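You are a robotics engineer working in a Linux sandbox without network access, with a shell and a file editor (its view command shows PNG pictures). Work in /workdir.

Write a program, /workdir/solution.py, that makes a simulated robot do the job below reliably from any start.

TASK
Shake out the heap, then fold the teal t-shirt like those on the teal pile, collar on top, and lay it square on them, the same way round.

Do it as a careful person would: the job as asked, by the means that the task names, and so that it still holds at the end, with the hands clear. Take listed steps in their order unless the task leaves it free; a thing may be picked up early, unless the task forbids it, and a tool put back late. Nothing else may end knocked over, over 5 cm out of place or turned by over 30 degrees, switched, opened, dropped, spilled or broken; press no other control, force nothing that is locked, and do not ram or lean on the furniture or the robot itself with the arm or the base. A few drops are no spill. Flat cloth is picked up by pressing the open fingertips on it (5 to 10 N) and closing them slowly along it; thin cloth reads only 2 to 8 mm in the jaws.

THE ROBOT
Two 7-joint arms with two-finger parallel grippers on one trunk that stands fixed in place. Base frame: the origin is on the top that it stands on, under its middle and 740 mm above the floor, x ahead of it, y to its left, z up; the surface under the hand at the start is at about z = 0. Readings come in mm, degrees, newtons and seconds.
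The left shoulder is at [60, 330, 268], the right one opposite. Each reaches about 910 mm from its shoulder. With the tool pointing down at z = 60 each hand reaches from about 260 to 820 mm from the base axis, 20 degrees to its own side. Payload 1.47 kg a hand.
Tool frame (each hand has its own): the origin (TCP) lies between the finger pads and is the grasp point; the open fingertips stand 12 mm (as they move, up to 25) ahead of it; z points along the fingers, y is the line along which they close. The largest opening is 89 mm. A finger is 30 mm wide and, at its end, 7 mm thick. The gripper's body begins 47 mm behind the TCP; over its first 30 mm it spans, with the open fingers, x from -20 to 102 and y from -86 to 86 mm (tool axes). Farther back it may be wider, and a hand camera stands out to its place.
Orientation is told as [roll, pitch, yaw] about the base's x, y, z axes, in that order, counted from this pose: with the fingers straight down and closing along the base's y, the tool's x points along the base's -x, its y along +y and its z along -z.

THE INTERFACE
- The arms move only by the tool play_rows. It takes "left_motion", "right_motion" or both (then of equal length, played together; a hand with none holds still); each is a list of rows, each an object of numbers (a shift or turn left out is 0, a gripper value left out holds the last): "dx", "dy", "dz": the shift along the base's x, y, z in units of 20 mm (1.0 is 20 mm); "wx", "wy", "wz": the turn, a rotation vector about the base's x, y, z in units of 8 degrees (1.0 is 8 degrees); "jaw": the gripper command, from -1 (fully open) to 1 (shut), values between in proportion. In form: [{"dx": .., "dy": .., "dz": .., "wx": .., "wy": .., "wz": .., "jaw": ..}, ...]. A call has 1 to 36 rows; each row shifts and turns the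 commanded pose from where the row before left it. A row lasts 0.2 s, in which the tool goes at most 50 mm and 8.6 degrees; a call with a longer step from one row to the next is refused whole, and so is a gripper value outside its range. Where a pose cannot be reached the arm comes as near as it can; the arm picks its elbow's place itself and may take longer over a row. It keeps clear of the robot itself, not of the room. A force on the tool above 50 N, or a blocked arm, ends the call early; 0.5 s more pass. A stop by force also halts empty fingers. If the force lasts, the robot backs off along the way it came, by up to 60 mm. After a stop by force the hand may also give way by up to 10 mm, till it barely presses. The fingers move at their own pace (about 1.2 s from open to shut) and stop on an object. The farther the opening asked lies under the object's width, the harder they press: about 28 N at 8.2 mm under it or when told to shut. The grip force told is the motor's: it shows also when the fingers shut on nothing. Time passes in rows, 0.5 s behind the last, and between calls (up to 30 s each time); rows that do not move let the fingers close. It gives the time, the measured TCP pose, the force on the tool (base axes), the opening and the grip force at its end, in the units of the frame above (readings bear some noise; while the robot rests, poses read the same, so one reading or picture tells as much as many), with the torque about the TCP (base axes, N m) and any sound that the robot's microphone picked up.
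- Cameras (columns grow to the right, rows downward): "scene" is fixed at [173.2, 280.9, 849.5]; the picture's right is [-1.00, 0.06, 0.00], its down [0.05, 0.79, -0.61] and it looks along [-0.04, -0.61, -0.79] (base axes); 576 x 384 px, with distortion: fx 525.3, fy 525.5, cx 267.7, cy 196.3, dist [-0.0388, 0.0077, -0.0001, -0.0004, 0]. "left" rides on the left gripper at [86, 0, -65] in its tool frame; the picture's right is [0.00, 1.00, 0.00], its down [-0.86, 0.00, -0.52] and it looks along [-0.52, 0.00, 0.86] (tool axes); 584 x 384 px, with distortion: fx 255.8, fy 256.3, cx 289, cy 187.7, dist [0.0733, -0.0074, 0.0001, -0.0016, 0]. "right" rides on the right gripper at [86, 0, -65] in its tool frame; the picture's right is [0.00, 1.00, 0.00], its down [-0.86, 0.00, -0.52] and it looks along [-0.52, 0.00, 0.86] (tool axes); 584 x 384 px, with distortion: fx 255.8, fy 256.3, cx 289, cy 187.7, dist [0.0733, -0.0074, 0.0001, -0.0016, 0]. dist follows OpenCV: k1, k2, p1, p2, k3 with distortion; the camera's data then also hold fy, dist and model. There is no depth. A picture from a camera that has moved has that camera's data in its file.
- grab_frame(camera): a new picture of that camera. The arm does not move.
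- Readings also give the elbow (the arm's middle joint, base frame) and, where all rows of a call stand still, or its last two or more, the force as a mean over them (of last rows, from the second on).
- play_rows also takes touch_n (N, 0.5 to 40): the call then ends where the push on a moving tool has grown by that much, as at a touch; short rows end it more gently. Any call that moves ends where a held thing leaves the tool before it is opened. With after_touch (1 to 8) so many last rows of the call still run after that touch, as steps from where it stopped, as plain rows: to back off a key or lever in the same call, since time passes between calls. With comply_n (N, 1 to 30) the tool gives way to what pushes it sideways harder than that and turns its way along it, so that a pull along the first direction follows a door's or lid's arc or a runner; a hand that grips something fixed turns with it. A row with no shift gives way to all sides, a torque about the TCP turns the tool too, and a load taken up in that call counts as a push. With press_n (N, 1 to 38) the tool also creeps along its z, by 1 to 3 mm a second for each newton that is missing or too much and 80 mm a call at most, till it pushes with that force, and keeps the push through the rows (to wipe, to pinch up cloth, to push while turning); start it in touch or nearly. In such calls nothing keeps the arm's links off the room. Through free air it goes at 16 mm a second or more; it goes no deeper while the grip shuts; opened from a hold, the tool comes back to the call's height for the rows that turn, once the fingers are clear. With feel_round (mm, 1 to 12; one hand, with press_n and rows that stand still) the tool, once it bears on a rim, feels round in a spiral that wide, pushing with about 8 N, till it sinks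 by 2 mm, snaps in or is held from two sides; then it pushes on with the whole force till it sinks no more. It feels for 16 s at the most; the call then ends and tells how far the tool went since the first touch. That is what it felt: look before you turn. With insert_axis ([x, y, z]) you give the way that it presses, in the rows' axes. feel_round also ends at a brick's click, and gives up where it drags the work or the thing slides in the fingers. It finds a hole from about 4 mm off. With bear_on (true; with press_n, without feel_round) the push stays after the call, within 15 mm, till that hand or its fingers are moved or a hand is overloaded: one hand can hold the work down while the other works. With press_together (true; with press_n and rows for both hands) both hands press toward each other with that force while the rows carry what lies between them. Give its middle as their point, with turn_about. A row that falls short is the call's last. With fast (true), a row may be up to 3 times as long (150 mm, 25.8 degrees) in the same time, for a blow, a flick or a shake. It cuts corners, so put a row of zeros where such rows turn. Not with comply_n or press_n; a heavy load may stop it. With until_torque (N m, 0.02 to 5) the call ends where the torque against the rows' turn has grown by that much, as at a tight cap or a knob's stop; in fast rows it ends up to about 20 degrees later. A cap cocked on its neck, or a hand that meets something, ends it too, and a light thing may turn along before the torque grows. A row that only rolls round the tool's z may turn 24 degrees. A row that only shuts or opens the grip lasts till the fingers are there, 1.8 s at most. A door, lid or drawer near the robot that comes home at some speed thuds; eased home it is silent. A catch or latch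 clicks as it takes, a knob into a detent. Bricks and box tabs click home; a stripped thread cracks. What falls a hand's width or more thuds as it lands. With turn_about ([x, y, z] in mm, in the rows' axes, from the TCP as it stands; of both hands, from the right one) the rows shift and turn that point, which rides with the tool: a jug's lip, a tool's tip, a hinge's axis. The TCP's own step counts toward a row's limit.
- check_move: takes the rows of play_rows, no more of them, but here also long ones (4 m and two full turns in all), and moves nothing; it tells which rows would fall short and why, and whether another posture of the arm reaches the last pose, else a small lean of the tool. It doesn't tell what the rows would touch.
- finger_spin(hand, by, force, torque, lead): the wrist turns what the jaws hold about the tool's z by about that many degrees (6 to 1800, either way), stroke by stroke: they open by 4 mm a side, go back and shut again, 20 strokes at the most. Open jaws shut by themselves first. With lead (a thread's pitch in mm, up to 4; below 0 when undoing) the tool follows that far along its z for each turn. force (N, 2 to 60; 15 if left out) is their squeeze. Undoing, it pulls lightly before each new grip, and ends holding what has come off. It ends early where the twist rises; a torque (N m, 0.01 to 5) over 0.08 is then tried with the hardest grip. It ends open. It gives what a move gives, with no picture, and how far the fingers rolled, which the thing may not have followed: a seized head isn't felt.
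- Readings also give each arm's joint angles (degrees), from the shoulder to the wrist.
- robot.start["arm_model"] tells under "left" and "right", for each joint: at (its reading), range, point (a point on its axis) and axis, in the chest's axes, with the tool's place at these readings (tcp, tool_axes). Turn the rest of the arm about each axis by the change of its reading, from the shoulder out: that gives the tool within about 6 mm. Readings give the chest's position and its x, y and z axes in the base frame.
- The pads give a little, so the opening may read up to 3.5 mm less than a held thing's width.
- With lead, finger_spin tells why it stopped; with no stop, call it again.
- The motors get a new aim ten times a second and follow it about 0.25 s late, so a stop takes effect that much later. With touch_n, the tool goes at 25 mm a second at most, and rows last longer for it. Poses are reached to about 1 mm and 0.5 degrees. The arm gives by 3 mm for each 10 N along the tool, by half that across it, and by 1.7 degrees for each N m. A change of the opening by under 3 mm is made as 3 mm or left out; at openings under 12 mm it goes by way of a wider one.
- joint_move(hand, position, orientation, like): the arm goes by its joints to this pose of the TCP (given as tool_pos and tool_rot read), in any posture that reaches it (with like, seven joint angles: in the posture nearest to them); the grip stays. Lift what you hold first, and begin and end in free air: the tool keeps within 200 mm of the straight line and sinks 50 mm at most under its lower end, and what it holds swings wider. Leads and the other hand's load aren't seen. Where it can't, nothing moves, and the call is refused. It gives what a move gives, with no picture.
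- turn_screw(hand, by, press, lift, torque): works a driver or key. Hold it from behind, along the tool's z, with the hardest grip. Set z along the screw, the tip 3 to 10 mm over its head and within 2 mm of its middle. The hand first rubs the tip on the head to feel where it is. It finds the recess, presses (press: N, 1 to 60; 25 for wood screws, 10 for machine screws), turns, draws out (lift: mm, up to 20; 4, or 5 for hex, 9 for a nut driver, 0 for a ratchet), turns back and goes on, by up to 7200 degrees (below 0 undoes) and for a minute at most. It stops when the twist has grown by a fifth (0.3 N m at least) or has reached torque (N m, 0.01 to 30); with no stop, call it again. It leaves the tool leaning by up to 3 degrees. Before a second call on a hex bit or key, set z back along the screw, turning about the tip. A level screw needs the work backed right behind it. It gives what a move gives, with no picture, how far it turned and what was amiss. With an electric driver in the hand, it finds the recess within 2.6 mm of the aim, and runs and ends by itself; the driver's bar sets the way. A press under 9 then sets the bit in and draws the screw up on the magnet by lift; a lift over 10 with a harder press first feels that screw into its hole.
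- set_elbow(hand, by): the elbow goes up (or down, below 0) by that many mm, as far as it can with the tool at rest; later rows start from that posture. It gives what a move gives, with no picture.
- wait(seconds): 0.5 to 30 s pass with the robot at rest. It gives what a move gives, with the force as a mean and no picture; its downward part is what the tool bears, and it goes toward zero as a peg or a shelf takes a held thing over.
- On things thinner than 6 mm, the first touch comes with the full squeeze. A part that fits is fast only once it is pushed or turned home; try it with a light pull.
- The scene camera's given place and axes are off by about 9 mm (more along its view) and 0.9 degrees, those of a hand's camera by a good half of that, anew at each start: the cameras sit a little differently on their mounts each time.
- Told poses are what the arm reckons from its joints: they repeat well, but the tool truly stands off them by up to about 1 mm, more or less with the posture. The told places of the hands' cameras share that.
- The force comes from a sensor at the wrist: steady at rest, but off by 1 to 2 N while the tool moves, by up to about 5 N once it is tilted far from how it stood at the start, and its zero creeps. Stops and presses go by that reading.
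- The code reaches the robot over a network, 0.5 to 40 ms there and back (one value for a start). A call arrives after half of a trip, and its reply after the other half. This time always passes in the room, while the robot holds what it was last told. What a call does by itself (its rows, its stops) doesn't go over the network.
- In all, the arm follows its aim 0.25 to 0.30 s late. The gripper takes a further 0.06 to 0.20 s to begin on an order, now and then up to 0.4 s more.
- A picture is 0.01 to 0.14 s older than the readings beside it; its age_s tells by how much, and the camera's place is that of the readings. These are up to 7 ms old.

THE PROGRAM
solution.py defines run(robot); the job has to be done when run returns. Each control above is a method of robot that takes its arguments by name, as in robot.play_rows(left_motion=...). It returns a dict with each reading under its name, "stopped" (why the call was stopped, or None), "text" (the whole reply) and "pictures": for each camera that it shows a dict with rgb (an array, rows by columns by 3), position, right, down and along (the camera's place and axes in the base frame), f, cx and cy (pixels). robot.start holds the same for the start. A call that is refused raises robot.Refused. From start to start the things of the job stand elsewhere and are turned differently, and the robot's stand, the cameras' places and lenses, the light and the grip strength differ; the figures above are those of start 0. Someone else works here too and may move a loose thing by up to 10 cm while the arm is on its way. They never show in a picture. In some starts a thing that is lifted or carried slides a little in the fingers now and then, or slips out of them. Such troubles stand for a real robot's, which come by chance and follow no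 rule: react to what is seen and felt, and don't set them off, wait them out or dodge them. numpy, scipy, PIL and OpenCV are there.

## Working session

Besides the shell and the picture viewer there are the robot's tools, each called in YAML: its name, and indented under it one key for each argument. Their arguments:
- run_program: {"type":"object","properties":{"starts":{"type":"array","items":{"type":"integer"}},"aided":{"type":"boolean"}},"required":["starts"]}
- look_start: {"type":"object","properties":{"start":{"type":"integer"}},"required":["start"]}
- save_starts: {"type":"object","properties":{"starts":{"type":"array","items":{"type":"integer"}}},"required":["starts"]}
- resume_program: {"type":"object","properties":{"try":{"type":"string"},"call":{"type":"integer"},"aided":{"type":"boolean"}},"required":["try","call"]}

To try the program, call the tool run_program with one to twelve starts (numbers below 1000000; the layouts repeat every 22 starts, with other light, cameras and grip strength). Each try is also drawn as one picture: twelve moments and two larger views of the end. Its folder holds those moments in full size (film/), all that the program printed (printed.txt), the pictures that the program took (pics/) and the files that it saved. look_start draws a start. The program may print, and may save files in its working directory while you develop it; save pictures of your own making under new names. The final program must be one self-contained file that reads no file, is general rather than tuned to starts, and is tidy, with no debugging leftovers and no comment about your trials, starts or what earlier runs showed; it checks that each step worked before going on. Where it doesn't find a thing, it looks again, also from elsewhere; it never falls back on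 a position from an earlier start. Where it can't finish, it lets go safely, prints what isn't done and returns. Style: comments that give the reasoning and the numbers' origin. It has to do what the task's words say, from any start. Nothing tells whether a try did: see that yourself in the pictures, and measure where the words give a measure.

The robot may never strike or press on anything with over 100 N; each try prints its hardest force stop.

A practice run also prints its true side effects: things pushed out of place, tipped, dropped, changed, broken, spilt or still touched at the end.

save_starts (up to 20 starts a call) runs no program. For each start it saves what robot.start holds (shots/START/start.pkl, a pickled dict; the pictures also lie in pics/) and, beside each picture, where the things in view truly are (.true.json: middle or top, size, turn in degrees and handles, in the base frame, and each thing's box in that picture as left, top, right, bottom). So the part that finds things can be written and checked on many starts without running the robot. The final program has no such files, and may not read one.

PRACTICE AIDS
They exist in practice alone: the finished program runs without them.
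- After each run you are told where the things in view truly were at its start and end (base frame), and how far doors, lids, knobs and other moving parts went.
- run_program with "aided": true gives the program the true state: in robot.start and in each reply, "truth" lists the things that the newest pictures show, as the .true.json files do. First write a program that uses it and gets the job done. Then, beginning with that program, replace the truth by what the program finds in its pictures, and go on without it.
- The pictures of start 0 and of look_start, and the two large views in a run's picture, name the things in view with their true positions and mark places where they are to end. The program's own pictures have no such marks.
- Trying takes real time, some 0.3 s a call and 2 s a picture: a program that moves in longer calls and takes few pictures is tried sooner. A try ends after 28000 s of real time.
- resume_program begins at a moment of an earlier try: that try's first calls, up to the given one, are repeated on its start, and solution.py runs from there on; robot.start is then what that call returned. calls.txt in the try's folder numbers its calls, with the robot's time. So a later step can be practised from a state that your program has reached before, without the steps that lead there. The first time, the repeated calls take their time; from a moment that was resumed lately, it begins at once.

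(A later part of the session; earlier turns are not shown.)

```bash
cd /workdir; sed -n 341,660p fin/p4.py
```

```text
        for side in (far_side, -far_side):
            by_hem = self.holds_hem("right", lie, side)
            if by_hem or (across and down[1] < 0 and side == far_side):
                grips = self.side_grips(sight, lie, side, with_hem=not by_hem)
                if grips and self.take_pair(grips, HANDS[:len(grips)]):
                    self.lay_by_side([SHOULDER_HOLD, HEM_HOLD])
                    return True
        return across and down[1] > 0 and lie.match > 0.85 and self.take_round(sight, lie, far_side)

    def take_round(self, sight, lie, side):
        """Turns a shirt whose collar points to the right: one lay by its side bares the hem, the next is by the hem."""
        corner = self.holds_hem("left", lie, -side) and lie.spot(sight, HEM_HOLD * [side, 1])
        if corner and self.take_pair([Grip(corner.xy, heading(corner.down), 40)], wind=HEM_WIND):
            self.flips = 0
            self.lay_and_keep("right")
            return True
        grips = self.side_grips(sight, lie, side)
        if not (grips and self.take_pair(grips, HANDS[::-1])):
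            return False
        self.lay([HEM_HOLD, SHOULDER_HOLD])
        self.flips += MOST_FLIPS // 3
        self.cell.let_go(["right"])
        return True

    def take_strip(self, sight, strip):
        """Takes a strip that isn't neat by its far fold and lays it open again."""
        holds = [strip.point(*(strip.size / 2 - [32, 20]) * [SIDE[h], -1]) for h in HANDS]
        grips = [Grip(sight.drawn_in(xy), 0, 20) for xy in holds]
        if not (abs(strip.size[0] - STRIP[0]) < 60 and self.take_pair(grips, HANDS)):
            return False
        self.face_up = sight.printed > 800
        self.lay_by_side(FOLD_HOLDS - [15, 0])
        return True

    def reopen(self, sight, strip):
        """Undoes a strip that isn't neat. A turned-up hem only falls out when it hangs free, below the collar."""
        self.sides_folded = False
        if strip.curl > 1:
            self.take_one_corner(ranked(sight.corners(), lambda xy: xy[1]))
        elif not self.take_strip(sight, strip):
            self.take_corners(sight)

    def find_lie(self, sight):
        """The lie that explains the sight, or None. The fold that was expected counts unless another fits better."""
        laid = self.laid
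        lie = self.matcher.fit(sight, *laid.ends, laid.expected)
        if laid.expected and lie.match < 0.93:
            other = self.matcher.fit(sight, *laid.ends)
            lie = other if other.match > max(lie.match + 0.012, 0.85) else lie
        return lie if lie.match > (0.7 if laid.expected else 0.76) else None

    def judge_face(self, sight, lie):
        """The print tells which face is up; where pleats or the flap may hide it, the count of turns has to."""
        place = lie.place(PRINT)[0]
        if lie.beyond(PRINT)[0, 0] > 0 and np.sum(norm(sight.print_ - place) < 85) * CELL ** 2 > 700:
            self.face_up = True
        elif sight.printed < 200 and lie.covered(PRINT)[0] < 10 and read(sight.sure, place)[0] > 35:
            self.face_up = False

    def advance(self, sight, strip_x):
        """Takes the best hold that the sight offers and lays the shirt down from it."""
        laid = self.laid
        by_hem = laid and self.cell.held == ["right"] and laid.span < HEM_SPAN and sight.area > 85000
        if by_hem and self.flips < 3 and self.take_shoulder(sight):
            return
        lie = laid and self.flips < MOST_FLIPS and self.find_lie(sight)
        if lie:
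            self.judge_face(sight, lie)
            by_sleeves = laid.span > HEM_SPAN + 10 and lie.offset > 30
            if self.take_side(sight, lie, strip_x) or (by_sleeves and self.take_hem(sight, lie)):
                return
        self.take_corners(sight)


# ------------------------------------------------------------------------------------------ the half fold on the pile

HALF_V = 240.0  # the half fold's line on the shirt: the middle, and half of what the bend takes up
TURN_RADIUS = 100.0  # on this curve the dragged pile passes the right column


class Delivery:
    """Drags the pile to the strip, folds the strip in half onto it and pushes the two back."""

    def __init__(self, cell):
        self.cell, self.arms = cell, cell.arms
        self.home = cell.pile
        self.away = self.covered = False

    def strip_x(self):
        """Where the strip should lie so that one curved push takes the pile home, clear of column and leaflets."""
        x = self.home.middle[0] + PUSH_RADIUS * (1 - way(self.home.heading)[1])
        return min(max(x, 292), self.cell.far - 165)

    def at_home(self):
        """The job allows 50 mm and 30 degrees; the rest is left for the error of measuring."""
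        pile = self.cell.pile
        return norm(pile.middle - self.home.middle) < 42 and abs(pile.heading - self.home.heading) < 24

    def way_home(self, stage):
        """The pile's way from its place at the strip's hem: a right turn round the column, to end in line with home."""
        home, straight = self.home, max(self.home.heading, 0)
        hub = home.middle + TURN_RADIUS * way(home.heading + 90)
        shift = (stage.middle[0] - TURN_RADIUS - hub[0]) * way(straight) / way(straight)[0]
        shift[1] = min(shift[1], stage.middle[1] - hub[1])
        last = straight if shift[0] > 25 else home.heading
        return [Block(hub + shift - TURN_RADIUS * way(angle + 90), angle) for angle in np.linspace(90, last, 7)]

    def leave(self, pose):
        if not any(self.arms.move({"right": [pose, pose.but(z=220)]}) for _ in range(3)):
            raise Trouble("the right hand can't leave the pile")

    def drag(self, stops):
        """Drags the bare pile through these places with the open fingertips pressed on it, and looks where it is.

        11 N make the pads hold better than the table. They press on the quarter that is farthest from the column.
        """
        cell, arms = self.cell, self.arms
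        path = [Pose(at(block.point(35, -35), PILE_TOP + 14), block.heading - 180) for block in [cell.pile] + stops]
        arms.travel("right", path[0].back(200))
        arms.go({"right": path[0]}, {"right": OPEN})
        arms.play({"right": [{}] * 8}, press_n=11)
        arms.go({"right": [pose.but(z=arms.pose["right"].p[2]) for pose in path[1:]]}, step=10)
        cell.pile = stops[-1]
        self.leave(path[-1].back(30))
        cell.find_pile()

    def fetch(self, strip):
        """Sets the pile in line with the strip, its collar 16 mm from the hem so that neither lies on the other."""
        cell = self.cell
        cell.withdraw({"left": aside("left")})
        cell.find_pile()
        if not self.at_home():  # someone has moved it, and that is now its place
            self.home = cell.pile
        self.away = True
        stage = Block(strip.point(-(strip.size[0] + PILE_SIZE[0]) / 2 - 16, 0), strip.heading)
        for _ in range(4):
            self.drag((self.way_home(stage)[::-1] if cell.pile.heading < 60 else []) + [stage])
            if np.all(np.abs(stage.local(cell.pile.middle)) < [12, 6]) and abs(cell.pile.heading - stage.heading) < 4:
                return
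        raise Trouble("the pile doesn't come to lie in line with the shirt")

    def fold_paths(self, strip, tilts, leans):
        """Each hand's pinch on the half fold's line, 22 mm within an edge, and its way from there across the pile.

        Drawn low across the pile, the hem's half rolls under and the collar's half follows on top, face up. The arms
        pass each other only with their wrists tilted apart across the strip, and leant apart along it toward the end.
        """
        pile, ahead, half = self.cell.pile, strip.gear[0] - (HALF_V - GEAR_V), max(strip.size[1] / 2 - 22, 72)
        marks = ((strip, ahead, 33, 0), (strip, ahead, 45, 0), (strip, ahead - 60, 95, 0), (pile, 170, 102, 0),
                 (pile, 60, 102, 0.4), (pile, -20, 102, 0.7), (pile, -94, 97, 1))
        paths = {h: [] for h in HANDS}
        for (hand, tilt, full_lean), (block, a, z, part) in itertools.product(zip(HANDS, tilts, leans), marks):
            lean = -SIDE[hand] * block.frame @ [part * full_lean, tilt]
            xy = block.point(a, SIDE[hand] * half) - 18 * np.radians(lean)  # the cloth is held 18 mm ahead of the TCP
            paths[hand].append(Pose(at(xy, z), block.heading - 90 + 180 * SIDE[hand], lean))
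        return paths

    def fold_onto_pile(self, strip):
        cell, arms = self.cell, self.arms
        cell.withdraw({h: ready(h) for h in HANDS})
        for leans, tilts in itertools.product(((20, 8), (26, 12), (26, 24)), ((6, 6), (0, 12))):
            paths = self.fold_paths(strip, tilts, leans)
            if arms.can({h: approach(path[0]) + path[1:] for h, path in paths.items()}):
                break
        else:
            raise Trouble("the arms can't make the half fold")
        cell.pinch({h: path.pop(0) for h, path in paths.items()}, dict.fromkeys(HANDS, 50))
        self.covered = True
        if not arms.move(paths, step=20):  # the arms came too near each other: on with more lean
            arms.go({h: [pose.but(lean=pose.lean - [0, 10 * SIDE[h]]) for pose in (arms.pose[h], paths[h][-1])]
                     for h in HANDS}, step=20)
        cell.check_grips()
        cell.let_go(HANDS, 30)
        left, right = (arms.pose[h].back(35) for h in HANDS)
        arms.move({"left": [left, left.but(by=[0, 220, 30])], "right": [right, right.back(50)]})
        cell.withdraw({"left": aside("left"), "right": ready("right")})

    def stack(self):
        """Looks at the shirt on the pile, from a second place if need be."""
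        cell = self.cell
        for shift in ((0, 0), (70, 80)):
            plan = cell.pile_view(shift).plan(PILE_TOP + 8)  # the height of the shirt's edges
            for mask in patches(shirts(plan), 20000):
                if norm(places(mask).mean(0) - cell.pile.middle) < 120:
                    return Stack(plan, mask, cell.pile)
        raise Trouble("the pile isn't seen")

    def push(self, push):
        """Pushes a face of the pile's lower shirt with the fingertips; says whether the arm could."""
        cell, arms = self.cell, self.arms
        piles, tcps, normals = pushed(cell.pile.numbers()[None], push[None], np.linspace(0, 1, 5))
        yaws = normals - 360 * np.round(arms.wound("right", Pose(at(tcps[0], 0), normals[0])) / 360)
        # The tips run 10 mm over the table. Leaning by 12 degrees, the fingers keep off the shirt on top.
        stroke = [Pose(at(tcp, 32), yaw, -12 * way(yaw)) for tcp, yaw in zip(tcps, yaws)]
        before, after = (pose.but(by=at(30 * way(pose.yaw), 0)) for pose in (stroke[0], stroke[-1]))
        if not (arms.swing("right", before.but(z=220)) and arms.can({"right": [before, *stroke, after, after.but(z=220)]})):
            return False
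        if arms.move({"right": before}, {"right": 30}):
            arms.move({"right": stroke + [after]}, step=12)
            cell.pile = Block(piles[-1, :2], piles[-1, 2])
        self.leave(arms.pose["right"])
        return True

    def push_home(self):
        """Pushes the pile, with the shirt on it, back to where it lay, planning anew after each push."""
        cell = self.cell
        for _ in range(14):
            pushes = first_pushes(cell.pile.numbers(), self.home.numbers(), self.arms.foot["right"], cell.far)
            if not any(self.push(push) for push in pushes[:12]):
                break
            stack = self.stack()
            cell.pile = Block(stack.middle, stack.heading)
        if not self.at_home():
            raise Trouble("the pile isn't back in its place")

    def deliver(self, strip, lenience):
        self.fetch(strip)
        self.fold_onto_pile(strip)
        stack = self.stack()
        if stack.overhang > 24 or not stack.square():
            raise Trouble("the shirt doesn't lie square on the pile")
        if stack.creases > 0.036 * lenience:  # from nearer, the collar's seams show more than on the strip
            raise Trouble("the shirt doesn't lie smooth on the pile")
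        self.push_home()
        if not self.stack().square():
            raise Trouble("the shirt has slid on the pile")
        self.away = False

    def uncover(self):
        """Takes the shirt off the pile and sets it down in the middle of the table."""
        cell = self.cell
        grip = Grip(cell.pile.point(60, 0), cell.pile.heading, 40, level=PILE_TOP + 35)
        away = [Pose([300, y, z], -90, (0, lean)) for y, z, lean in ((-230, 480, 10), (140, 480, 30), (140, 160, 10))]
        poses = cell.plan_pinch({"right": grip}, {"right": -140}, lambda p: {"right": [p["right"].but(z=300)] + away})
        if not poses:
            raise Trouble("the shirt on the pile is out of reach")
        self.covered = False  # whatever the pinch finds, the next look at the pile will tell
        cell.pinch(poses, {"right": grip.opening}, creep_rows=22)  # time to creep down through the soft layers
        self.arms.go({"right": [poses["right"].but(z=300)] + away})
        cell.let_go(["right"], OPEN)
        cell.withdraw({"right": ready("right")})

    def undo(self):
        """Bares the pile and drags it back, so that the shirt can be folded anew."""
        cell = self.cell
        cell.withdraw({"left": aside("left"), "right": ready("right")})
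        if self.covered:
            self.uncover()
        cell.find_pile()
        for _ in range(3):
            self.drag((self.way_home(cell.pile) if cell.pile.heading > 60 else []) + [self.home])
            if self.at_home():
                self.away = False
                return
        raise Trouble("the pile isn't back in its place")


# ------------------------------------------------------------------------------------------------------------ the job

ROUNDS = 70  # a fold takes five to ten, so this leaves room for several fresh starts


def fold_and_stack(shirt, delivery, troubles):
    """Looks and acts, round by round, till the shirt lies neatly on the pile in the pile's place."""
    in_trouble = False
    for count in range(ROUNDS):
        lenience = 1 + np.clip((count - 25) / 50, 0, 0.5)  # late in the job a fair strip is better than none
        try:
            if in_trouble:
                shirt.put_down()
                in_trouble = False
            if delivery.away:
                delivery.undo()
            sight = shirt.look()
            strip = Strip(sight) if shirt.sides_folded else None
            if strip is None:
                shirt.advance(sight, delivery.strip_x())
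            elif strip.fault > lenience:
                shirt.reopen(sight, strip)
            else:
                shirt.sides_folded = False
                delivery.deliver(strip, lenience)
                return
        except troubles as why:
            print(f"Trying again, since {why}.")
            in_trouble = True
    raise Trouble("the shirt didn't come to lie folded on the pile")


def run(robot):
    troubles = (Trouble, robot.Refused)

    def done(step, *arguments):
        try:
            step(*arguments)
        except troubles as why:
            print(f"Not done: {why}.")
            return False
        return True

    cell = Cell(robot)
    if not (done(cell.survey) and done(cell.find_pile)):
        return
    towel, shirt, delivery = Towel(cell), Shirt(cell), Delivery(cell)
    if not (done(towel.park) and done(fold_and_stack, shirt, delivery, troubles)):
        done(shirt.put_down)
        if delivery.away:
            done(delivery.undo)
    done(towel.put_back)
    done(cell.withdraw, {h: ready(h) for h in HANDS})
```

```bash
cd /workdir; ls; ls runs 2>/dev/null | tail -30; grep -n "def undo\|def uncover\|creep" dev/*.py | head; cat dev/t_mock2.py; cat dev/mock.py
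```

```text
dev
fin
old
pics
runs
shots
solution.py
start0
043_start7
043_start9
044_start2
045_start11
045_start13
045_start14
045_start15
045_start16
045_start17
045_start2
045_start20
045_start21
045_start4
045_start6
045_start8
046_start27
046_start29
046_start30
046_start31
046_start34
046_start39
046_start41
046_start42
046_start54
046_start62
046_start65
046_start67
047_start31
048_start31
049_start31
dev/a_base.py:276:        """Rows let the elbow creep sideways, toward the wall; this sets it upright again."""
import sys,os,traceback
d='/tmp/m_start'+sys.argv[1]; os.makedirs(d,exist_ok=True); os.chdir(d); sys.path.insert(0,'/workdir/dev'); sys.path.insert(0,'/workdir')
import dbg,mock,solution
dbg.start_no=lambda:int(sys.argv[1])
r='/workdir/runs/'
if os.environ.get('BLIND'):
    import e_job,c_shape
    e_job.Job.find_pile=lambda s:(s.pile_view(),None)[1]

R=mock.Mock(int(sys.argv[1])%22,[r+a+'.pkl' for a in sys.argv[2:]]); solution.run(R); print(R.r['clock'])
"""A stand-in robot that only follows rows and replays saved pictures: catches crashes before a real try."""
import sys,pickle,os,numpy as np
sys.path.insert(0,'/workdir/dev')
from a_base import *
class Mock:
    class Refused(Exception): pass
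    def __init__(s,start,pics):
        s.start=pickle.load(open(f'/workdir/shots/{start}/start.pkl','rb')); s.r={k:v for k,v in s.start.items() if k not in('pictures','arm_model')}; s.r['stopped']=None; s.r['text']=''; s._n=0; s.pics=list(pics)
        s.R={h:Rotation.from_euler('xyz',s.r[h+'_tool_rot'],degrees=True) for h in HANDS}
    def play_rows(s,**k):
        s._n+=1; r=dict(s.r); r['stopped']=None
        ls=[len(k[h+'_motion']) for h in HANDS if h+'_motion' in k]; assert len(set(ls))==1 and 1<=ls[0]<=36,ls
        for h in HANDS:
            rows=k.get(h+'_motion',[])
            if 'touch_n' in k: rows=rows[:4]; r['stopped']='changed by as much'
            for w in rows:
                d=20*np.array([w.get(x,0) for x in('dx','dy','dz')]); t=8*np.array([w.get(x,0) for x in('wx','wy','wz')]); m=3 if k.get('fast') else 1
                assert norm(d)<=50*m and norm(t)<=8.6*m,(d,t)
                r[h+'_tool_pos']=list(r[h+'_tool_pos']+d); s.R[h]=Rotation.from_rotvec(t,degrees=True)*s.R[h]
                if 'jaw' in w: r[h+'_finger_gap']=max(4.5,(1-w['jaw'])/2*OPEN)
            r[h+'_tool_rot']=list(s.R[h].as_euler('xyz',degrees=True))
        r['clock']=round(r['clock']+.2*ls[0]+.55,1); s.r=r; return r
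    def joint_move(s,hand,position,orientation,like):
        s._n+=1; s.r=dict(s.r); s.r[hand+'_tool_pos']=position; s.r[hand+'_tool_rot']=orientation; s.R[hand]=Rotation.from_euler('xyz',orientation,degrees=True); return s.r
    def check_move(s,**k): s._n+=1; return {'text':'every row is in reach'}
    def grab_frame(s,camera):
        s._n+=1; p=pickle.load(open(s.pics.pop(0) if len(s.pics)>1 else s.pics[0],'rb')); return {'pictures':{camera:p[0]},'truth':p[1]}
    def wait(s,seconds): s._n+=1; return s.r
```

```bash
cd /workdir; grep -n "def unload\|def uncover\|def take_off\|covered" dev/e_job.py | head -20; grep -l -i "take.*off\|uncover\|unstack" runs/*/printed.txt | head; ls runs/046_start31; head -60 runs/046_start31/calls.txt | cut -c1-220
```

```text
40:        self.pile_home, self.pile_away, self.pile_covered = None, False, False
234:        elif sight.printed < 200 and lie.covered(PRINT)[0] < 10 and read(sight.sure, place)[0] > 35:
456:        self.pile_covered = True
551:        if self.pile_covered:
567:                self.pile_away = self.pile_covered = False
calls.txt
film
film.png
l012.pkl
l013.pkl
l014.pkl
l015.pkl
l016.pkl
l017.pkl
l018.pkl
l030.pkl
l031.pkl
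l032.pkl
l033.pkl
l034.pkl
l035.pkl
l036.pkl
l037.pkl
l038.pkl
log.txt
pics
printed.txt
s001.pkl
s002.pkl
s003.pkl
s004.pkl
s005.pkl
s006.pkl
s007.pkl
s008.pkl
s009.pkl
s010.pkl
s011.pkl
s012.pkl
s013.pkl
s014.pkl
s015.pkl
s016.pkl
s017.pkl
s018.pkl
s019.pkl
s020.pkl
s021.pkl
s022.pkl
s023.pkl
s024.pkl
s025.pkl
s026.pkl
s027.pkl
s028.pkl
s029.pkl
s030.pkl
s031.pkl
s032.pkl
s033.pkl
s034.pkl
s035.pkl
s036.pkl
s037.pkl
s038.pkl
s039.pkl
s040.pkl
s041.pkl
s042.pkl
s043.pkl
s044.pkl
s045.pkl
s046.pkl
s047.pkl
s048.pkl
s049.pkl
s050.pkl
solution.py
v001.pkl
v002.pkl
v003.pkl
v004.pkl
v005.pkl
v006.pkl
v007.pkl
v008.pkl
v009.pkl
v010.pkl
v011.pkl
v012.pkl
v013.pkl
v014.pkl
v015.pkl
v016.pkl
v017.pkl
v018.pkl
v019.pkl
v020.pkl
v021.pkl
v022.pkl
v023.pkl
v024.pkl
v025.pkl
v026.pkl
v027.pkl
v028.pkl
v029.pkl
v030.pkl
v031.pkl
v032.pkl
v033.pkl
v034.pkl
v035.pkl
v036.pkl
v037.pkl
v038.pkl
v039.pkl
v040.pkl
v041.pkl
v042.pkl
v043.pkl
v044.pkl
v045.pkl
v046.pkl
v047.pkl
v048.pkl
v049.pkl
v050.pkl
1 7.0 s joint_move
2 9.2 s joint_move
3 9.2 s grab_frame
4 11.9 s play_rows
5 11.9 s grab_frame
6 13.5 s play_rows
7 13.6 s grab_frame
8 16.0 s play_rows
9 16.0 s grab_frame
10 19.2 s play_rows
11 20.9 s joint_move
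12 20.9 s grab_frame
13 23.7 s play_rows
14 23.7 s grab_frame
15 25.3 s play_rows
16 25.3 s grab_frame
17 27.8 s play_rows
18 27.8 s grab_frame
19 30.8 s play_rows
20 34.9 s joint_move
21 34.9 s grab_frame
22 39.0 s joint_move
23 39.0 s check_move
24 41.4 s play_rows
25 41.5 s grab_frame
26 45.9 s play_rows
27 51.5 s play_rows
28 56.4 s play_rows
29 58.3 s play_rows
30 58.4 s check_move
31 62.6 s play_rows
32 64.0 s joint_move
33 64.0 s grab_frame
34 64.2 s check_move
35 66.5 s play_rows
36 68.3 s joint_move
37 68.3 s grab_frame
38 68.5 s check_move
39 70.9 s play_rows
40 72.5 s joint_move
41 72.5 s check_move
42 74.5 s play_rows
43 77.5 s play_rows
44 81.7 s play_rows
45 83.8 s play_rows
46 88.4 s play_rows
47 88.4 s check_move
48 90.8 s play_rows
49 92.3 s joint_move
50 92.3 s grab_frame
51 92.6 s check_move
52 95.6 s play_rows
53 98.6 s play_rows
54 102.8 s play_rows
55 106.5 s play_rows
56 108.1 s play_rows
57 110.2 s play_rows
58 110.3 s check_move
59 115.1 s play_rows
60 116.5 s play_rows
```

```bash
cd /workdir; sed -n 520,580p dev/e_job.py; grep -l "isn't lie\|doesn't lie square\|has slid" runs/*/printed.txt runs/*/log.txt | head; tail -50 runs/046_start31/log.txt | cut -c1-260
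```

```text
        raise Trouble("the pile doesn't come to lie in line with the shirt")

    def stack(self):
        """The outline that the shirt and the pile under it share, and how far it reaches over the pile's."""
        plan = self.pile_view().plan(PILE_TOP + 8)
        found = [m for m in patches(shirts(plan), 20000) if norm(places(m).mean(0) - self.pile.middle) < 120]
        if not found:
            raise Trouble("the pile isn't seen")
        stack = Folded(found[0], places(yellow(plan) & found[0]), self.pile.heading)
        note("stack", stack, self.pile, self.pile.outside(outline(found[0])).max())
        return stack, self.pile.outside(outline(found[0])).max()

    def at_home(self):
        return norm(self.pile.middle - self.pile_home.middle) < 42 and abs(self.pile.heading - self.pile_home.heading) < 24

    def push_home(self):
        """Pushes the pile, with the shirt on it, back to where it lay."""
        for _ in range(14):
            pushes = first_pushes(self.pile.numbers(), self.pile_home.numbers(), self.arms.foot["right"], self.far)
            if not any(self.push_pile(push) for push in pushes[:12]):
                break
            stack, _ = self.stack()
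            self.pile = Block(stack.middle, stack.heading, PILE_SIZE)
        note("home", self.pile, self.pile_home)
        if not self.at_home():
            raise Trouble("the pile isn't back in its place")

    def start_over(self):
        """Takes the shirt off the pile, if it lies there, and drags the pile back."""
        arms = self.arms
        self.withdraw({"left": aside("left"), "right": ready("right")})
        if self.pile_covered:
            grips = {"right": Grip(self.pile.point(60, 0), self.pile.heading, 40, level=PILE_TOP + 35)}
            away = [Pose([300, y, z], -90, (0, lean)) for y, z, lean in ((-230, 480, 10), (140, 480, 30), (140, 160, 10))]
            poses = self.plan_pinch(grips, {"right": -140}, lambda p: {"right": [p["right"].but(z=300)] + away})
            if not poses:
                raise Trouble("the shirt on the pile is out of reach")
            arms.go({"right": approach(poses["right"])}, {"right": grips["right"].opening})
            arms.play({"right": [{}] * 22 + [{"jaw": 1}, {}]}, press_n=5)
            arms.go({"right": [poses["right"].but(z=300)] + away})
            self.let_go(["right"], OPEN)
            self.withdraw({"right": ready("right")})
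        self.find_pile()
        for _ in range(3):
            self.drag_pile((self.way_home(self.pile) if self.pile.heading > 60 else []) + [self.pile_home])
            self.find_pile()
            if self.at_home():
                self.pile_away = self.pile_covered = False
                return
        raise Trouble("the pile isn't back in its place")

    def deliver(self, strip):
        """Folds the strip in half onto the pile and pushes the two to the pile's place."""
        self.sides_folded = False
        self.fetch_pile(strip)
        self.fold_onto_pile(strip)
        stack, overhang = self.stack()
        note("scene", self.robot)
        if overhang > 24 or not neat_stack(stack):
            raise Trouble("the shirt doesn't lie square on the pile")
        self.push_home()
runs/043_start1/log.txt
runs/046_start62/log.txt
     l <[330. 399. 401.] 90 [  0. -20.]> F [0.4, 0.9, -0.1] gap 88.3 0.0 [-30, -30, 0, 117, 18, 103, -118]
     r <[ 318. -354.   32.] -281 [ -2. -12.]> F [0.7, -0.1, -0.1] gap 29.4 0.1 [-1, -12, 1, 169, -25, 28, 123]
[3258|832.1|c394] play 6 {}
     l <[330. 399. 401.] 90 [  0. -20.]> F [0.0, 0.6, -0.1] gap 88.3 0.0 [-30, -30, 0, 117, 18, 103, -118]
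     r <[ 318. -355.  220.] -281 [ -2. -11.]> F [0.4, -0.1, -0.3] gap 29.4 0.0 [6, -42, -2, 153, -13, 72, 110]
[3259|833.4|c395] swing [ -3. -49.  -0. 137. -31.  90.  86.]
     l <[330. 399. 401.] 90 [  0. -20.]> F [0.3, 0.6, -0.1] gap 88.3 0.0 [-30, -30, 0, 117, 18, 103, -118]
     r <[ 288. -469.  380.] -270 [ -0. -31.]> F [0.8, -0.6, -0.5] gap 29.4 0.0 [0, -49, -2, 137, -32, 91, 88]
[3260|835.2|c396] play 1 {}
     l <[330. 399. 401.] 90 [  0. -20.]> F [0.2, 0.8, 0.1] gap 88.3 0.1 [-30, -30, 0, 117, 18, 103, -118]
     r <[ 288. -469.  380.] -270 [ -0. -31.]> F [0.7, -0.4, -0.6] gap 88.3 0.0 [0, -49, -1, 137, -32, 91, 88]
look 47 c397 [[418, -407, 41], [387, -569, 57], [323, -460, 66], [274, -496, 46]] neck [396.0, -499.0, 48.0] 0.28
# stack <[ 289. -498.] -13.2 [233. 209.]> fill 1.00 out 10 gear [-38.1   1.7] <[ 288. -509.] -10.7 [222. 197.]> 23.19
# home <[ 289. -498.] -13.2 [222. 197.]> <[ 265. -505.] -10.4 [222. 197.]>
[3262|836.2|c398] swing [  0. -49.  -0. 137. -31.  92.  89.]
     l <[330. 399. 401.] 90 [  0. -20.]> F [0.4, 0.7, 0.0] gap 88.3 0.2 [-30, -30, 0, 117, 18, 103, -118]
     r <[ 289. -457.  380.] -270 [ -0. -31.]> F [0.8, -0.3, -0.5] gap 88.3 0.0 [0, -49, 0, 137, -31, 92, 89]
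look 48 c399 [[418, -407, 41], [387, -569, 57], [323, -460, 66], [274, -496, 46]] neck [396.0, -499.0, 48.0] 0.28
# stack <[ 289. -499.] -11.2 [233. 209.]> fill 1.00 out 8 gear [-38.    2.8] <[ 289. -498.] -13.2 [222. 197.]> 16.95
[3265|840.5|c400] swing [ 14. -47.  -0. 145.  -0.  82. -76.]
     l <[330. 399. 401.] 90 [  0. -20.]> F [0.3, 0.5, 0.0] gap 88.3 0.0 [-30, -30, 0, 117, 18, 103, -118]
     r <[ 300. -270.  290.] -90 [-0.  0.]> F [0.4, -0.4, 0.0] gap 88.3 0.0 [13, -47, 0, 145, 1, 82, -77]
[3266|842.4|c402] play 6 {}
     l <[280. 401. 529.] 90 [  0. -31.]> F [0.0, 0.4, 0.0] gap 88.3 0.0 [-28, -23, -12, 91, 25, 129, -115]
     r <[ 300. -270.  290.] -90 [0. 0.]> F [0.4, -0.3, 0.0] gap 88.3 0.1 [13, -47, 0, 145, 0, 82, -76]
[3266|843.5|c403] swing [ -47.  -22.   -0.   90.   28.  132. -121.]
     l <[280. 400. 529.] 90 [  0. -31.]> F [0.4, 0.6, -0.1] gap 88.3 0.0 [-42, -22, -3, 90, 28, 131, -120]
     r <[ 300. -270.  290.] -90 [0. 0.]> F [0.3, -0.4, 0.0] gap 88.3 0.0 [13, -47, 0, 145, 0, 82, -76]
look 49 c404 [[418, -407, 41], [387, -569, 57], [323, -460, 66], [274, -496, 46]] neck [396.0, -499.0, 48.0] 0.28
# towel [380.1 451.1] [449.7 -13.5]
[3271|847.6|c405] play 13 {}
     l <[380. 452.  36.] 90 [0. 0.]> F [0.0, 0.8, 0.7] gap 88.3 0.3 [-44, 0, 23, 155, 0, 25, -111]
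     r <[ 300. -270.  290.] -90 [0. 0.]> F [0.3, -0.3, 0.0] gap 88.3 0.1 [13, -47, 0, 145, 0, 82, -76]
[3281|850.8|c406] play 1 {}
     l <[381. 452.  37.] 90 [0. 0.]> F [0.7, 1.0, 2.7] gap 7.1 20.8 [-44, 0, 23, 155, 0, 25, -111]
     r <[ 300. -270.  290.] -90 [0. 0.]> F [0.2, -0.4, 0.0] gap 88.3 0.0 [13, -47, 0, 145, 0, 82, -76]
[3298|854.9|c407] play 17 {}
     l <[448. -14.  41.] 90 [-0. -0.]> F [0.2, 0.5, 1.1] gap 6.5 18.4 [-4, 36, 48, 115, -38, 46, -23]
     r <[ 300. -270.  290.] -90 [0. 0.]> F [0.3, -0.4, -0.1] gap 88.3 0.1 [13, -47, 0, 145, 0, 82, -76]
[3304|856.9|c408] play 1 {}
     l <[448. -13.  40.] 90 [-0. -0.]> F [-0.1, 0.9, 0.5] gap 88.7 0.1 [-4, 36, 48, 115, -38, 45, -23]
     r <[ 300. -270.  290.] -90 [0. 0.]> F [0.3, -0.3, 0.0] gap 88.3 0.1 [13, -47, 0, 145, 0, 82, -76]
[3308|860.8|c410] play 15 {}
     l <[280. 169. 531.] 90 [  0. -31.]> F [0.1, 0.8, 0.1] gap 88.7 0.1 [-95, 55, 153, 109, -9, 94, -30]
     r <[ 300. -270.  290.] -90 [0. 0.]> F [0.3, -0.2, 0.0] gap 88.3 0.0 [13, -47, 0, 145, 0, 82, -76]
[3310|865.0|c411] swing [  6. -38.  -0. 106.  32. 106. -73.]
     l <[280. 170. 531.] 90 [  0. -31.]> F [-0.1, 0.6, 0.2] gap 88.7 0.0 [8, -38, -1, 106, 31, 105, -73]
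     r <[ 300. -270.  290.] -90 [0. 0.]> F [0.3, -0.2, 0.0] gap 88.3 0.1 [13, -47, 0, 145, 0, 82, -76]
look 50 c412 [[418, -407, 41], [387, -569, 57], [323, -460, 66], [274, -496, 46]] neck [396.0, -499.0, 48.0] 0.28
# towel [435.5   1.6] [449.7 -13.5]
```

```bash
cd /workdir; grep -n -A2 "press_n" runs/046_start62/log.txt | grep -v "^--" | cut -c1-200 | tail -48; grep -n "^# " runs/046_start62/log.txt | tail -40 | cut -c1-200
```

```text
416:[1739|344.2|c167] play 4 {'press_n': 5}
417-     l <[295. 111.  31.] 179 [ 6. -0.]> F [0.8, -0.7, 5.8] gap 6.8 21.3 [-22, -10, 73, 163, 19, 17, 32]
418-     r <[458. 112.  28.] -181 [-6. -0.]> F [0.2, 0.0, 4.9] gap 5.2 7.0 [29, 44, 22, 91, -14, 52, 56]
462:[1880|390.6|c187] play 24 {'press_n': 5}
463-     l <[330. 402. 400.] 90 [  0. -20.]> F [-0.6, 0.8, -0.3] gap 88.9 0.0 [-32, -30, 0, 117, 18, 103, -119]
464-     r <[ 375. -192.   72.] -185 [ 0. -0.]> F [-0.2, -2.6, 4.8] gap 6.8 23.4 [-11, -8, 36, 154, 9, 33, 22]
485:[1964|416.7|c196] play 8 {'press_n': 11}
486-     l <[330. 402. 400.] 90 [  0. -20.]> F [-0.7, 0.7, -0.5] gap 88.9 0.1 [-32, -30, 0, 117, 18, 103, -119]
487-     r <[ 407. -227.   48.] -93 [-0.  0.]> F [-1.3, -3.2, 10.5] gap 89.2 1.1 [17, 1, -1, 151, 0, 28, -70]
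523:[2027|453.1|c212] play 4 {'press_n': 5}
524-     l <[291.  21.  28.] 76 [ 0. -0.]> F [0.5, 0.0, 4.5] gap 6.8 15.5 [3, 12, 48, 146, -21, 27, -35]
525-     r <[ 329. -400.  400.] -90 [-0. 20.]> F [-0.2, -0.1, 0.1] gap 88.9 0.2 [-30, -30, 0, 117, 18, 103, -118]
549:[2148|474.2|c222] play 4 {'press_n': 5}
550-     l <[298. 311. 147.] 90 [ -1. -15.]> F [-0.6, 0.0, -0.5] gap 6.8 14.1 [-7, -42, -1, 166, 17, 59, -106]
551-     r <[393.  24.  26.] -35 [0. 0.]> F [-0.3, -0.2, 4.6] gap 3.6 28.0 [23, 24, 24, 125, -18, 34, -86]
588:[2319|509.6|c238] play 4 {'press_n': 5}
589-     l <[392. 136.  27.] 70 [-0. -0.]> F [-0.4, -0.4, 4.5] gap 4.7 27.6 [14, 8, 16, 147, -5, 25, -76]
590-     r <[ 200. -143.   27.] -124 [0. 0.]> F [0.0, 0.2, 5.2] gap 6.5 14.0 [24, -21, 40, 175, 33, 25, -24]
624:[2420|536.9|c251] play 4 {'press_n': 5}
625-     l <[330. 137.  27.] 82 [0. 0.]> F [-0.5, -0.2, 4.9] gap 3.9 28.2 [23, 0, 12, 157, 0, 22, -63]
626-     r <[ 280. -184.   28.] -99 [0. 0.]> F [0.2, -1.4, 5.2] gap 4.4 27.3 [22, -12, 14, 171, 9, 21, -53]
659:[2544|569.2|c265] play 4 {'press_n': 5}
660-     l <[152. 229.  31.] 101 [-4. 21.]> F [-0.9, -0.5, 4.6] gap 3.6 6.6 [36, -28, 30, 178, 10, 48, -26]
661-     r <[414.  96.  27.] 8 [0. 0.]> F [-0.1, -0.4, 5.0] gap 3.9 27.6 [45, 32, 6, 109, -5, 39, -134]
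693:[2687|600.2|c279] play 4 {'press_n': 5}
694-     l <[ 424. -106.   28.] 0 [0. 0.]> F [-0.8, 1.3, 5.1] gap 4.4 9.7 [31, 36, 22, 104, -19, 43, -117]
695-     r <[  90. -153.   42.] -90 [ -2. -12.]> F [0.5, 0.1, 0.2] gap 3.9 28.3 [54, -30, 34, 175, 24, 46, -26]
730:[2800|629.6|c293] play 4 {'press_n': 5}
731-     l <[318. 286.  27.] 109 [ 0. -0.]> F [-0.7, 0.2, 4.8] gap 4.7 17.2 [11, -12, -2, 171, 0, 21, -62]
732-     r <[ 419. -107.   27.] -78 [0. 0.]> F [0.0, 0.7, 5.1] gap 3.6 27.6 [21, 14, 10, 139, -5, 27, -67]
766:[2938|656.8|c307] play 4 {'press_n': 5}
767-     l <[130. 201.  42.] 90 [-11.  20.]> F [-0.8, -0.1, 0.5] gap 4.4 27.8 [36, -25, 32, 173, 16, 54, -40]
768-     r <[385. 179.  26.] -7 [0. 0.]> F [-1.1, -0.9, 5.9] gap 3.9 27.6 [35, 44, 27, 94, -25, 48, -100]
801:[3067|687.9|c321] play 4 {'press_n': 5}
802-     l <[ 450. -121.   27.] -0 [ 0. -0.]> F [0.1, -0.5, 5.0] gap 3.9 27.3 [31, 41, 22, 96, -20, 46, -119]
803-     r <[  91. -136.   40.] -90 [-1. -5.]> F [0.0, 0.2, -0.3] gap 3.9 28.2 [60, -32, 31, 178, 27, 38, -26]
840:[3182|718.5|c335] play 4 {'press_n': 5}
841-     l <[355. 192.  27.] 92 [0. 0.]> F [-0.9, -0.1, 6.2] gap 3.9 28.1 [20, -1, 5, 159, 0, 22, -63]
842-     r <[ 326. -178.   30.] -105 [0. 0.]> F [0.5, -0.2, 4.3] gap 4.7 28.2 [14, -5, 16, 162, 3, 22, -48]
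877:[3274|745.8|c349] play 4 {'press_n': 5}
878-     l <[321. 204.  27.] 89 [ 0. -0.]> F [-0.3, -0.4, 4.9] gap 3.9 28.0 [-1, -8, 29, 166, 10, 21, -72]
879-     r <[ 315. -194.   28.] -91 [ 0. -0.]> F [1.0, -0.1, 3.9] gap 4.4 27.8 [24, -7, 4, 166, 1, 21, -62]
922:[3428|781.0|c366] play 8 {'press_n': 11}
923-     l <[331. 400. 401.] 90 [ -0. -20.]> F [-0.8, 0.3, -0.7] gap 88.9 0.0 [-29, -30, -1, 117, 17, 103, -118]
924-     r <[ 245. -593.   48.] -209 [0. 0.]> F [-2.2, 2.1, 10.3] gap 89.2 0.2 [-52, -6, -4, 159, -1, 27, -25]
953:[3476|814.3|c378] play 4 {'press_n': 5}
954-     l <[300. 110.  30.] 179 [ 6. -0.]> F [0.3, -0.9, 4.5] gap 5.7 17.6 [-25, -9, 74, 162, 14, 17, 35]
955-     r <[450. 110.  29.] -181 [-6. -0.]> F [0.2, -0.1, 5.4] gap 6.0 20.3 [28, 42, 23, 93, -14, 52, 56]
831:# lie area 121 print 0.0 [169.4 107.9 110.7  38.2   4.8] 0.866 [[133, 37], [50, 468]]
832:# spot [-103.   39.] [330. 202.] [-7.1 -7.4  8.7] 1.0
833:# spot [-99. 448.] [ 282. -162.] [-11.   31.4  -0.5] 0.79
834:# spot [-125.   52.] [353.6 192.3] [-5.5 -4.4  7.7] 1.0
835:# spot [-150.  448.] [ 325.2 -178.1] [-18.6  21.7  -9.4] 0.77
836:# pinch {'left': <[354. 192.  31.] 92 [-0.  0.]>, 'right': <[ 325. -178.   31.] -105 [-0. -0.]>}
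843:# hold side 2
856:# lay 374.9 392.07 130.04 0.0 True
870:# lie area 137 print 4452.0 [181.  119.7 105.1  31.3   0.2] 0.953 [[106, 24], [134, 468]]
871:# spot [-103.   39.] [320. 200.] [-3.1 -3.1  5.5] 0.92
872:# spot [-99. 448.] [ 314.5 -195.3] [-14.2   3.8   1.7] 0.83
873:# pinch {'left': <[320. 205.  31.] 89 [0. 0.]>, 'right': <[ 315. -195.   31.] -91 [-0. -0.]>}
880:# hold fold
903:# block <[374. 102.] 89.0 [464. 192.]> fill 0.99 out 11 gear [86.3  3.3] [36 38 63 25  2  5]
904:# lie area 88 print 6536.0
915:# pile <[ 231. -545.] -29.3 [222. 197.]> 0.91
938:# pile <[ 367. -258.] 86.9 [222. 197.]> 0.88
948:# hold half (20, 8) (6, 6)
949:# pinch {'left': <[298. 112.  33.] 179 [ 6. -0.]>, 'right': <[450. 109.  33.] -181 [-6.  0.]>}
975:# stack <[ 360. -260.] 87.9 [233. 205.]> fill 0.99 out 9 gear [-35.   1.] <[ 367. -258.] 86.9 [222. 197.]> 17.76
980:# push <[ 367. -258.] 86.9 [222. 197.]> [  0. 120.  -1.]
997:# stack <[ 301. -362.] 48.1 [233. 204.]> fill 0.99 out 7 gear [-35.5   2.8] <[ 321. -368.] 47.6 [222. 197.]> 26.23
1001:# push <[ 301. -362.] 48.1 [222. 197.]> [180.   55.    0.5]
1018:# stack <[ 332. -323.] 55.1 [233. 204.]> fill 0.99 out 7 gear [-35.3   1.8] <[ 334. -318.] 57.1 [222. 197.]> 14.69
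1022:# push <[ 332. -323.] 55.1 [222. 197.]> [270.  120.   -0.5]
1039:# stack <[ 244. -242.] 36.0 [232. 212.]> fill 0.98 out 10 gear [-35.2   3.8] <[ 246. -239.] 35.5 [222. 197.]> 14.22
1043:# push <[ 244. -242.] 36.0 [222. 197.]> [90. 85. -1.]
1060:# stack <[ 260. -306.] 3.7 [233. 207.]> fill 0.99 out 8 gear [-36.1   5.2] <[ 276. -321.] 8.2 [222. 197.]> 29.06
1064:# push <[ 260. -306.] 3.7 [222. 197.]> [ 90. 120.   0.]
1081:# stack <[ 261. -408.] 0.2 [233. 206.]> fill 0.99 out 7 gear [-36.1   5.7] <[ 268. -426.] 3.7 [222. 197.]> 29.85
1085:# push <[ 261. -408.] 0.2 [222. 197.]> [90.  85.  -0.5]
1102:# stack <[ 245. -474.] -19.7 [233. 205.]> fill 0.99 out 9 gear [-36.    4.2] <[ 251. -493.] -13.7 [222. 197.]> 28.93
1106:# push <[ 245. -474.] -19.7 [222. 197.]> [90.  55.  -0.5]
1123:# stack <[ 224. -508.] -32.2 [233. 204.]> fill 0.99 out 9 gear [-35.9   4. ] <[ 223. -525.] -28.7 [222. 197.]> 23.88
1127:# push <[ 224. -508.] -32.2 [222. 197.]> [90.  30.   0.5]
1144:# stack <[ 218. -519.] -29.8 [233. 205.]> fill 0.99 out 8 gear [-35.6   4.2] <[ 209. -534.] -27.3 [222. 197.]> 25.02
1145:# home <[ 218. -519.] -29.8 [222. 197.]> <[ 231. -545.] -29.3 [222. 197.]>
1150:# stack <[ 218. -519.] -28.3 [233. 204.]> fill 0.99 out 7 gear [-35.7   4. ] <[ 218. -519.] -29.8 [222. 197.]> 13.93
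1161:# towel [381.7 456.2] [451.6 -12.7]
1181:# towel [428.9  -5.7] [451.6 -12.7]
```

```bash
cd /workdir; grep -h -A2 "press_n': 11" runs/04[5-9]*/log.txt | grep " r <" | cut -c1-90 | head -60; grep -n -A2 "play 24 {'press_n" runs/*/log.txt | cut -c1-200
```

```text
     r <[ 286. -553.   48.] -199 [-0. -0.]> F [-3.3, 1.2, 10.6] gap 89.1 0.5 [-52, -7, 8, 
     r <[ 152. -562.   48.] -150 [-0. -0.]> F [-1.6, 1.8, 11.6] gap 89.3 1.1 [-14, -42, -6
     r <[ 270. -543.   48.] -189 [0. 0.]> F [-2.6, 0.8, 10.5] gap 89.2 0.4 [-23, -11, -25,
     r <[ 172. -569.   48.] -177 [0. 0.]> F [-2.7, 0.6, 10.6] gap 89.1 0.6 [-25, -24, -49,
     r <[ 128. -564.   48.] -180 [0. 0.]> F [-2.9, 1.8, 11.7] gap 89.3 2.0 [-26, -36, -62,
     r <[ 324. -460.   49.] -185 [0. 0.]> F [-4.1, 0.9, 10.5] gap 89.2 0.3 [-27, -11, 1, 1
     r <[ 367. -353.   49.] -131 [-0.  0.]> F [-2.4, -1.8, 10.4] gap 89.2 0.9 [6, -9, -11,
     r <[ 325. -461.   49.] -184 [ 0. -0.]> F [-4.2, 1.7, 11.2] gap 89.2 1.1 [-26, -11, 0,
     r <[ 331. -489.   49.] -161 [0. 0.]> F [-2.4, 1.2, 10.9] gap 89.3 1.0 [-19, -8, -12, 
     r <[ 405. -361.   49.] -109 [ 0. -0.]> F [-2.3, 0.0, 11.9] gap 89.3 0.6 [14, -2, -19,
     r <[ 187. -613.   48.] -209 [0. 0.]> F [-2.9, 1.6, 11.1] gap 89.3 0.5 [-39, -9, -29, 
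     r <[ 134. -602.   48.] -173 [0. 0.]> F [-1.7, 1.5, 10.9] gap 89.2 0.8 [-16, -29, -69,
     r <[ 186. -564.   48.] -179 [0. 0.]> F [-1.5, 1.0, 10.9] gap 89.1 1.1 [-27, -21, -42,
     r <[ 359. -364.   48.] -101 [0. 0.]> F [-2.2, 1.0, 10.9] gap 89.1 0.0 [12, -10, -21, 
     r <[ 189. -563.   48.] -178 [-0.  0.]> F [-1.6, 2.6, 10.8] gap 89.1 1.2 [-30, -20, -3
     r <[ 327. -441.   49.] -158 [0. 0.]> F [-3.6, -0.7, 11.0] gap 89.2 1.3 [-21, -12, -1,
     r <[ 323. -398.   48.] -176 [0. 0.]> F [-3.8, 1.0, 10.6] gap 89.1 0.7 [-13, -16, -2, 
     r <[ 188. -564.   48.] -179 [0. 0.]> F [-2.4, 0.8, 9.9] gap 89.2 0.7 [-60, -17, -2, 1
     r <[ 295. -546.   48.] -190 [ 0. -0.]> F [-2.2, 0.7, 10.4] gap 89.3 0.5 [-40, -7, -3,
     r <[ 264. -527.   48.] -197 [ 0. -0.]> F [-2.1, 1.2, 10.8] gap 89.3 0.6 [-41, -14, -4
     r <[ 294. -546.   48.] -190 [ 0. -0.]> F [-2.3, 0.7, 10.1] gap 89.3 0.8 [-39, -7, -4,
     r <[ 252. -600.   48.] -173 [0. 0.]> F [-1.2, 1.3, 10.2] gap 89.2 0.4 [-51, -4, -4, 1
     r <[ 194. -620.   48.] -207 [-0. -0.]> F [-3.1, 2.4, 10.9] gap 89.3 2.2 [-62, -6, -4,
     r <[ 108. -588.   48.] -177 [0. 0.]> F [-1.2, 2.1, 10.8] gap 89.2 1.3 [-81, -18, 1, 1
     r <[ 326. -460.   48.] -185 [0. 0.]> F [-2.9, 0.4, 10.7] gap 89.2 0.5 [-24, -11, -2, 
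     r <[ 124. -597.   48.] -209 [0. 0.]> F [-1.0, 2.5, 11.0] gap 89.1 1.6 [-71, -15, -6, 
     r <[ 246. -589.   48.] -212 [0. 0.]> F [-2.7, 3.5, 11.1] gap 89.2 1.7 [-52, -6, -2, 1
     r <[ 407. -227.   48.] -93 [-0.  0.]> F [-1.3, -3.2, 10.5] gap 89.2 1.1 [17, 1, -1, 1
     r <[ 245. -593.   48.] -209 [0. 0.]> F [-2.2, 2.1, 10.3] gap 89.2 0.2 [-52, -6, -4, 1
     r <[ 331. -488.   48.] -162 [-0.  0.]> F [-2.5, -0.1, 10.3] gap 89.2 0.6 [-29, -8, -2
     r <[ 278. -578.   48.] -187 [0. 0.]> F [-4.2, 1.2, 10.8] gap 89.2 0.2 [-48, -5, 0, 15
     r <[ 294. -546.   48.] -190 [ 0. -0.]> F [-3.3, 2.6, 11.0] gap 89.3 1.2 [-39, -7, -4,
runs/042_start15/log.txt:152:[289|509.2|c65] play 24 {'press_n': 5}
runs/042_start15/log.txt-153-     l <[329. 400. 400.] 90 [  0. -20.]> F [0.1, -0.1, 0.2] gap 88.8 0.1 [-30, -30, -1, 117, 18, 103, -118]
runs/042_start15/log.txt-154-     r <[ 304. -498.   73.] -100 [0. 0.]> F [-2.2, 1.3, 4.6] gap 4.0 28.2 [2, -20, -41, 162, -22, 36, -98]
--
runs/043_start1/log.txt:626:[2631|515.8|c249] play 24 {'press_n': 5}
runs/043_start1/log.txt-627-     l <[330. 400. 401.] 90 [  0. -20.]> F [-0.3, -0.9, -0.8] gap 88.8 0.0 [-30, -30, 0, 117, 17, 103, -118]
runs/043_start1/log.txt-628-     r <[ 344. -191.   75.] -182 [ 0. -0.]> F [-0.1, -1.2, 5.4] gap 6.8 14.0 [-8, -15, 36, 159, 16, 34, 17]
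--
runs/045_start20/log.txt:439:[2053|376.1|c176] play 24 {'press_n': 5}
runs/045_start20/log.txt-440-     l <[331. 400. 401.] 90 [  0. -20.]> F [0.4, -0.3, 0.4] gap 88.8 0.0 [-30, -30, 0, 117, 18, 103, -118]
runs/045_start20/log.txt-441-     r <[ 368. -322.   74.] -222 [ 0. -0.]> F [-1.8, -2.5, 5.3] gap 6.7 16.8 [-23, -16, 27, 161, 12, 34, 34]
--
runs/045_start21/log.txt:439:[1958|373.1|c176] play 24 {'press_n': 5}
runs/045_start21/log.txt-440-     l <[330. 400. 400.] 90 [ -0. -20.]> F [0.0, -0.1, 0.4] gap 88.7 0.1 [-30, -30, 0, 117, 17, 103, -118]
runs/045_start21/log.txt-441-     r <[ 380. -326.   74.] -199 [-0. -0.]> F [0.0, -1.7, 3.5] gap 4.9 27.6 [-16, -12, 17, 158, 6, 33, 16]
--
runs/045_start8/log.txt:339:[1455|296.9|c137] play 24 {'press_n': 5}
runs/045_start8/log.txt-340-     l <[330. 401. 400.] 90 [  0. -20.]> F [-0.7, 0.4, -0.2] gap 88.7 0.1 [-30, -30, 0, 117, 17, 103, -118]
runs/045_start8/log.txt-341-     r <[ 327. -329.   74.] -190 [ 0. -0.]> F [0.1, -2.2, 5.2] gap 6.5 10.5 [-15, -24, 18, 168, 12, 35, 2]
--
runs/046_start31/log.txt:504:[1801|419.0|c202] play 24 {'press_n': 5}
runs/046_start31/log.txt-505-     l <[330. 401. 401.] 90 [  0. -20.]> F [0.0, 0.5, -0.1] gap 88.7 0.1 [-30, -30, -1, 117, 17, 103, -118]
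runs/046_start31/log.txt-506-     r <[ 293. -496.   73.] -110 [ 0. -0.]> F [-1.4, 0.6, 4.3] gap 4.7 27.9 [-1, -23, -40, 164, -24, 36, -88]
--
runs/046_start62/log.txt:462:[1880|390.6|c187] play 24 {'press_n': 5}
runs/046_start62/log.txt-463-     l <[330. 402. 400.] 90 [  0. -20.]> F [-0.6, 0.8, -0.3] gap 88.9 0.0 [-32, -30, 0, 117, 18, 103, -119]
runs/046_start62/log.txt-464-     r <[ 375. -192.   72.] -185 [ 0. -0.]> F [-0.2, -2.6, 4.8] gap 6.8 23.4 [-11, -8, 36, 154, 9, 33, 22]
```

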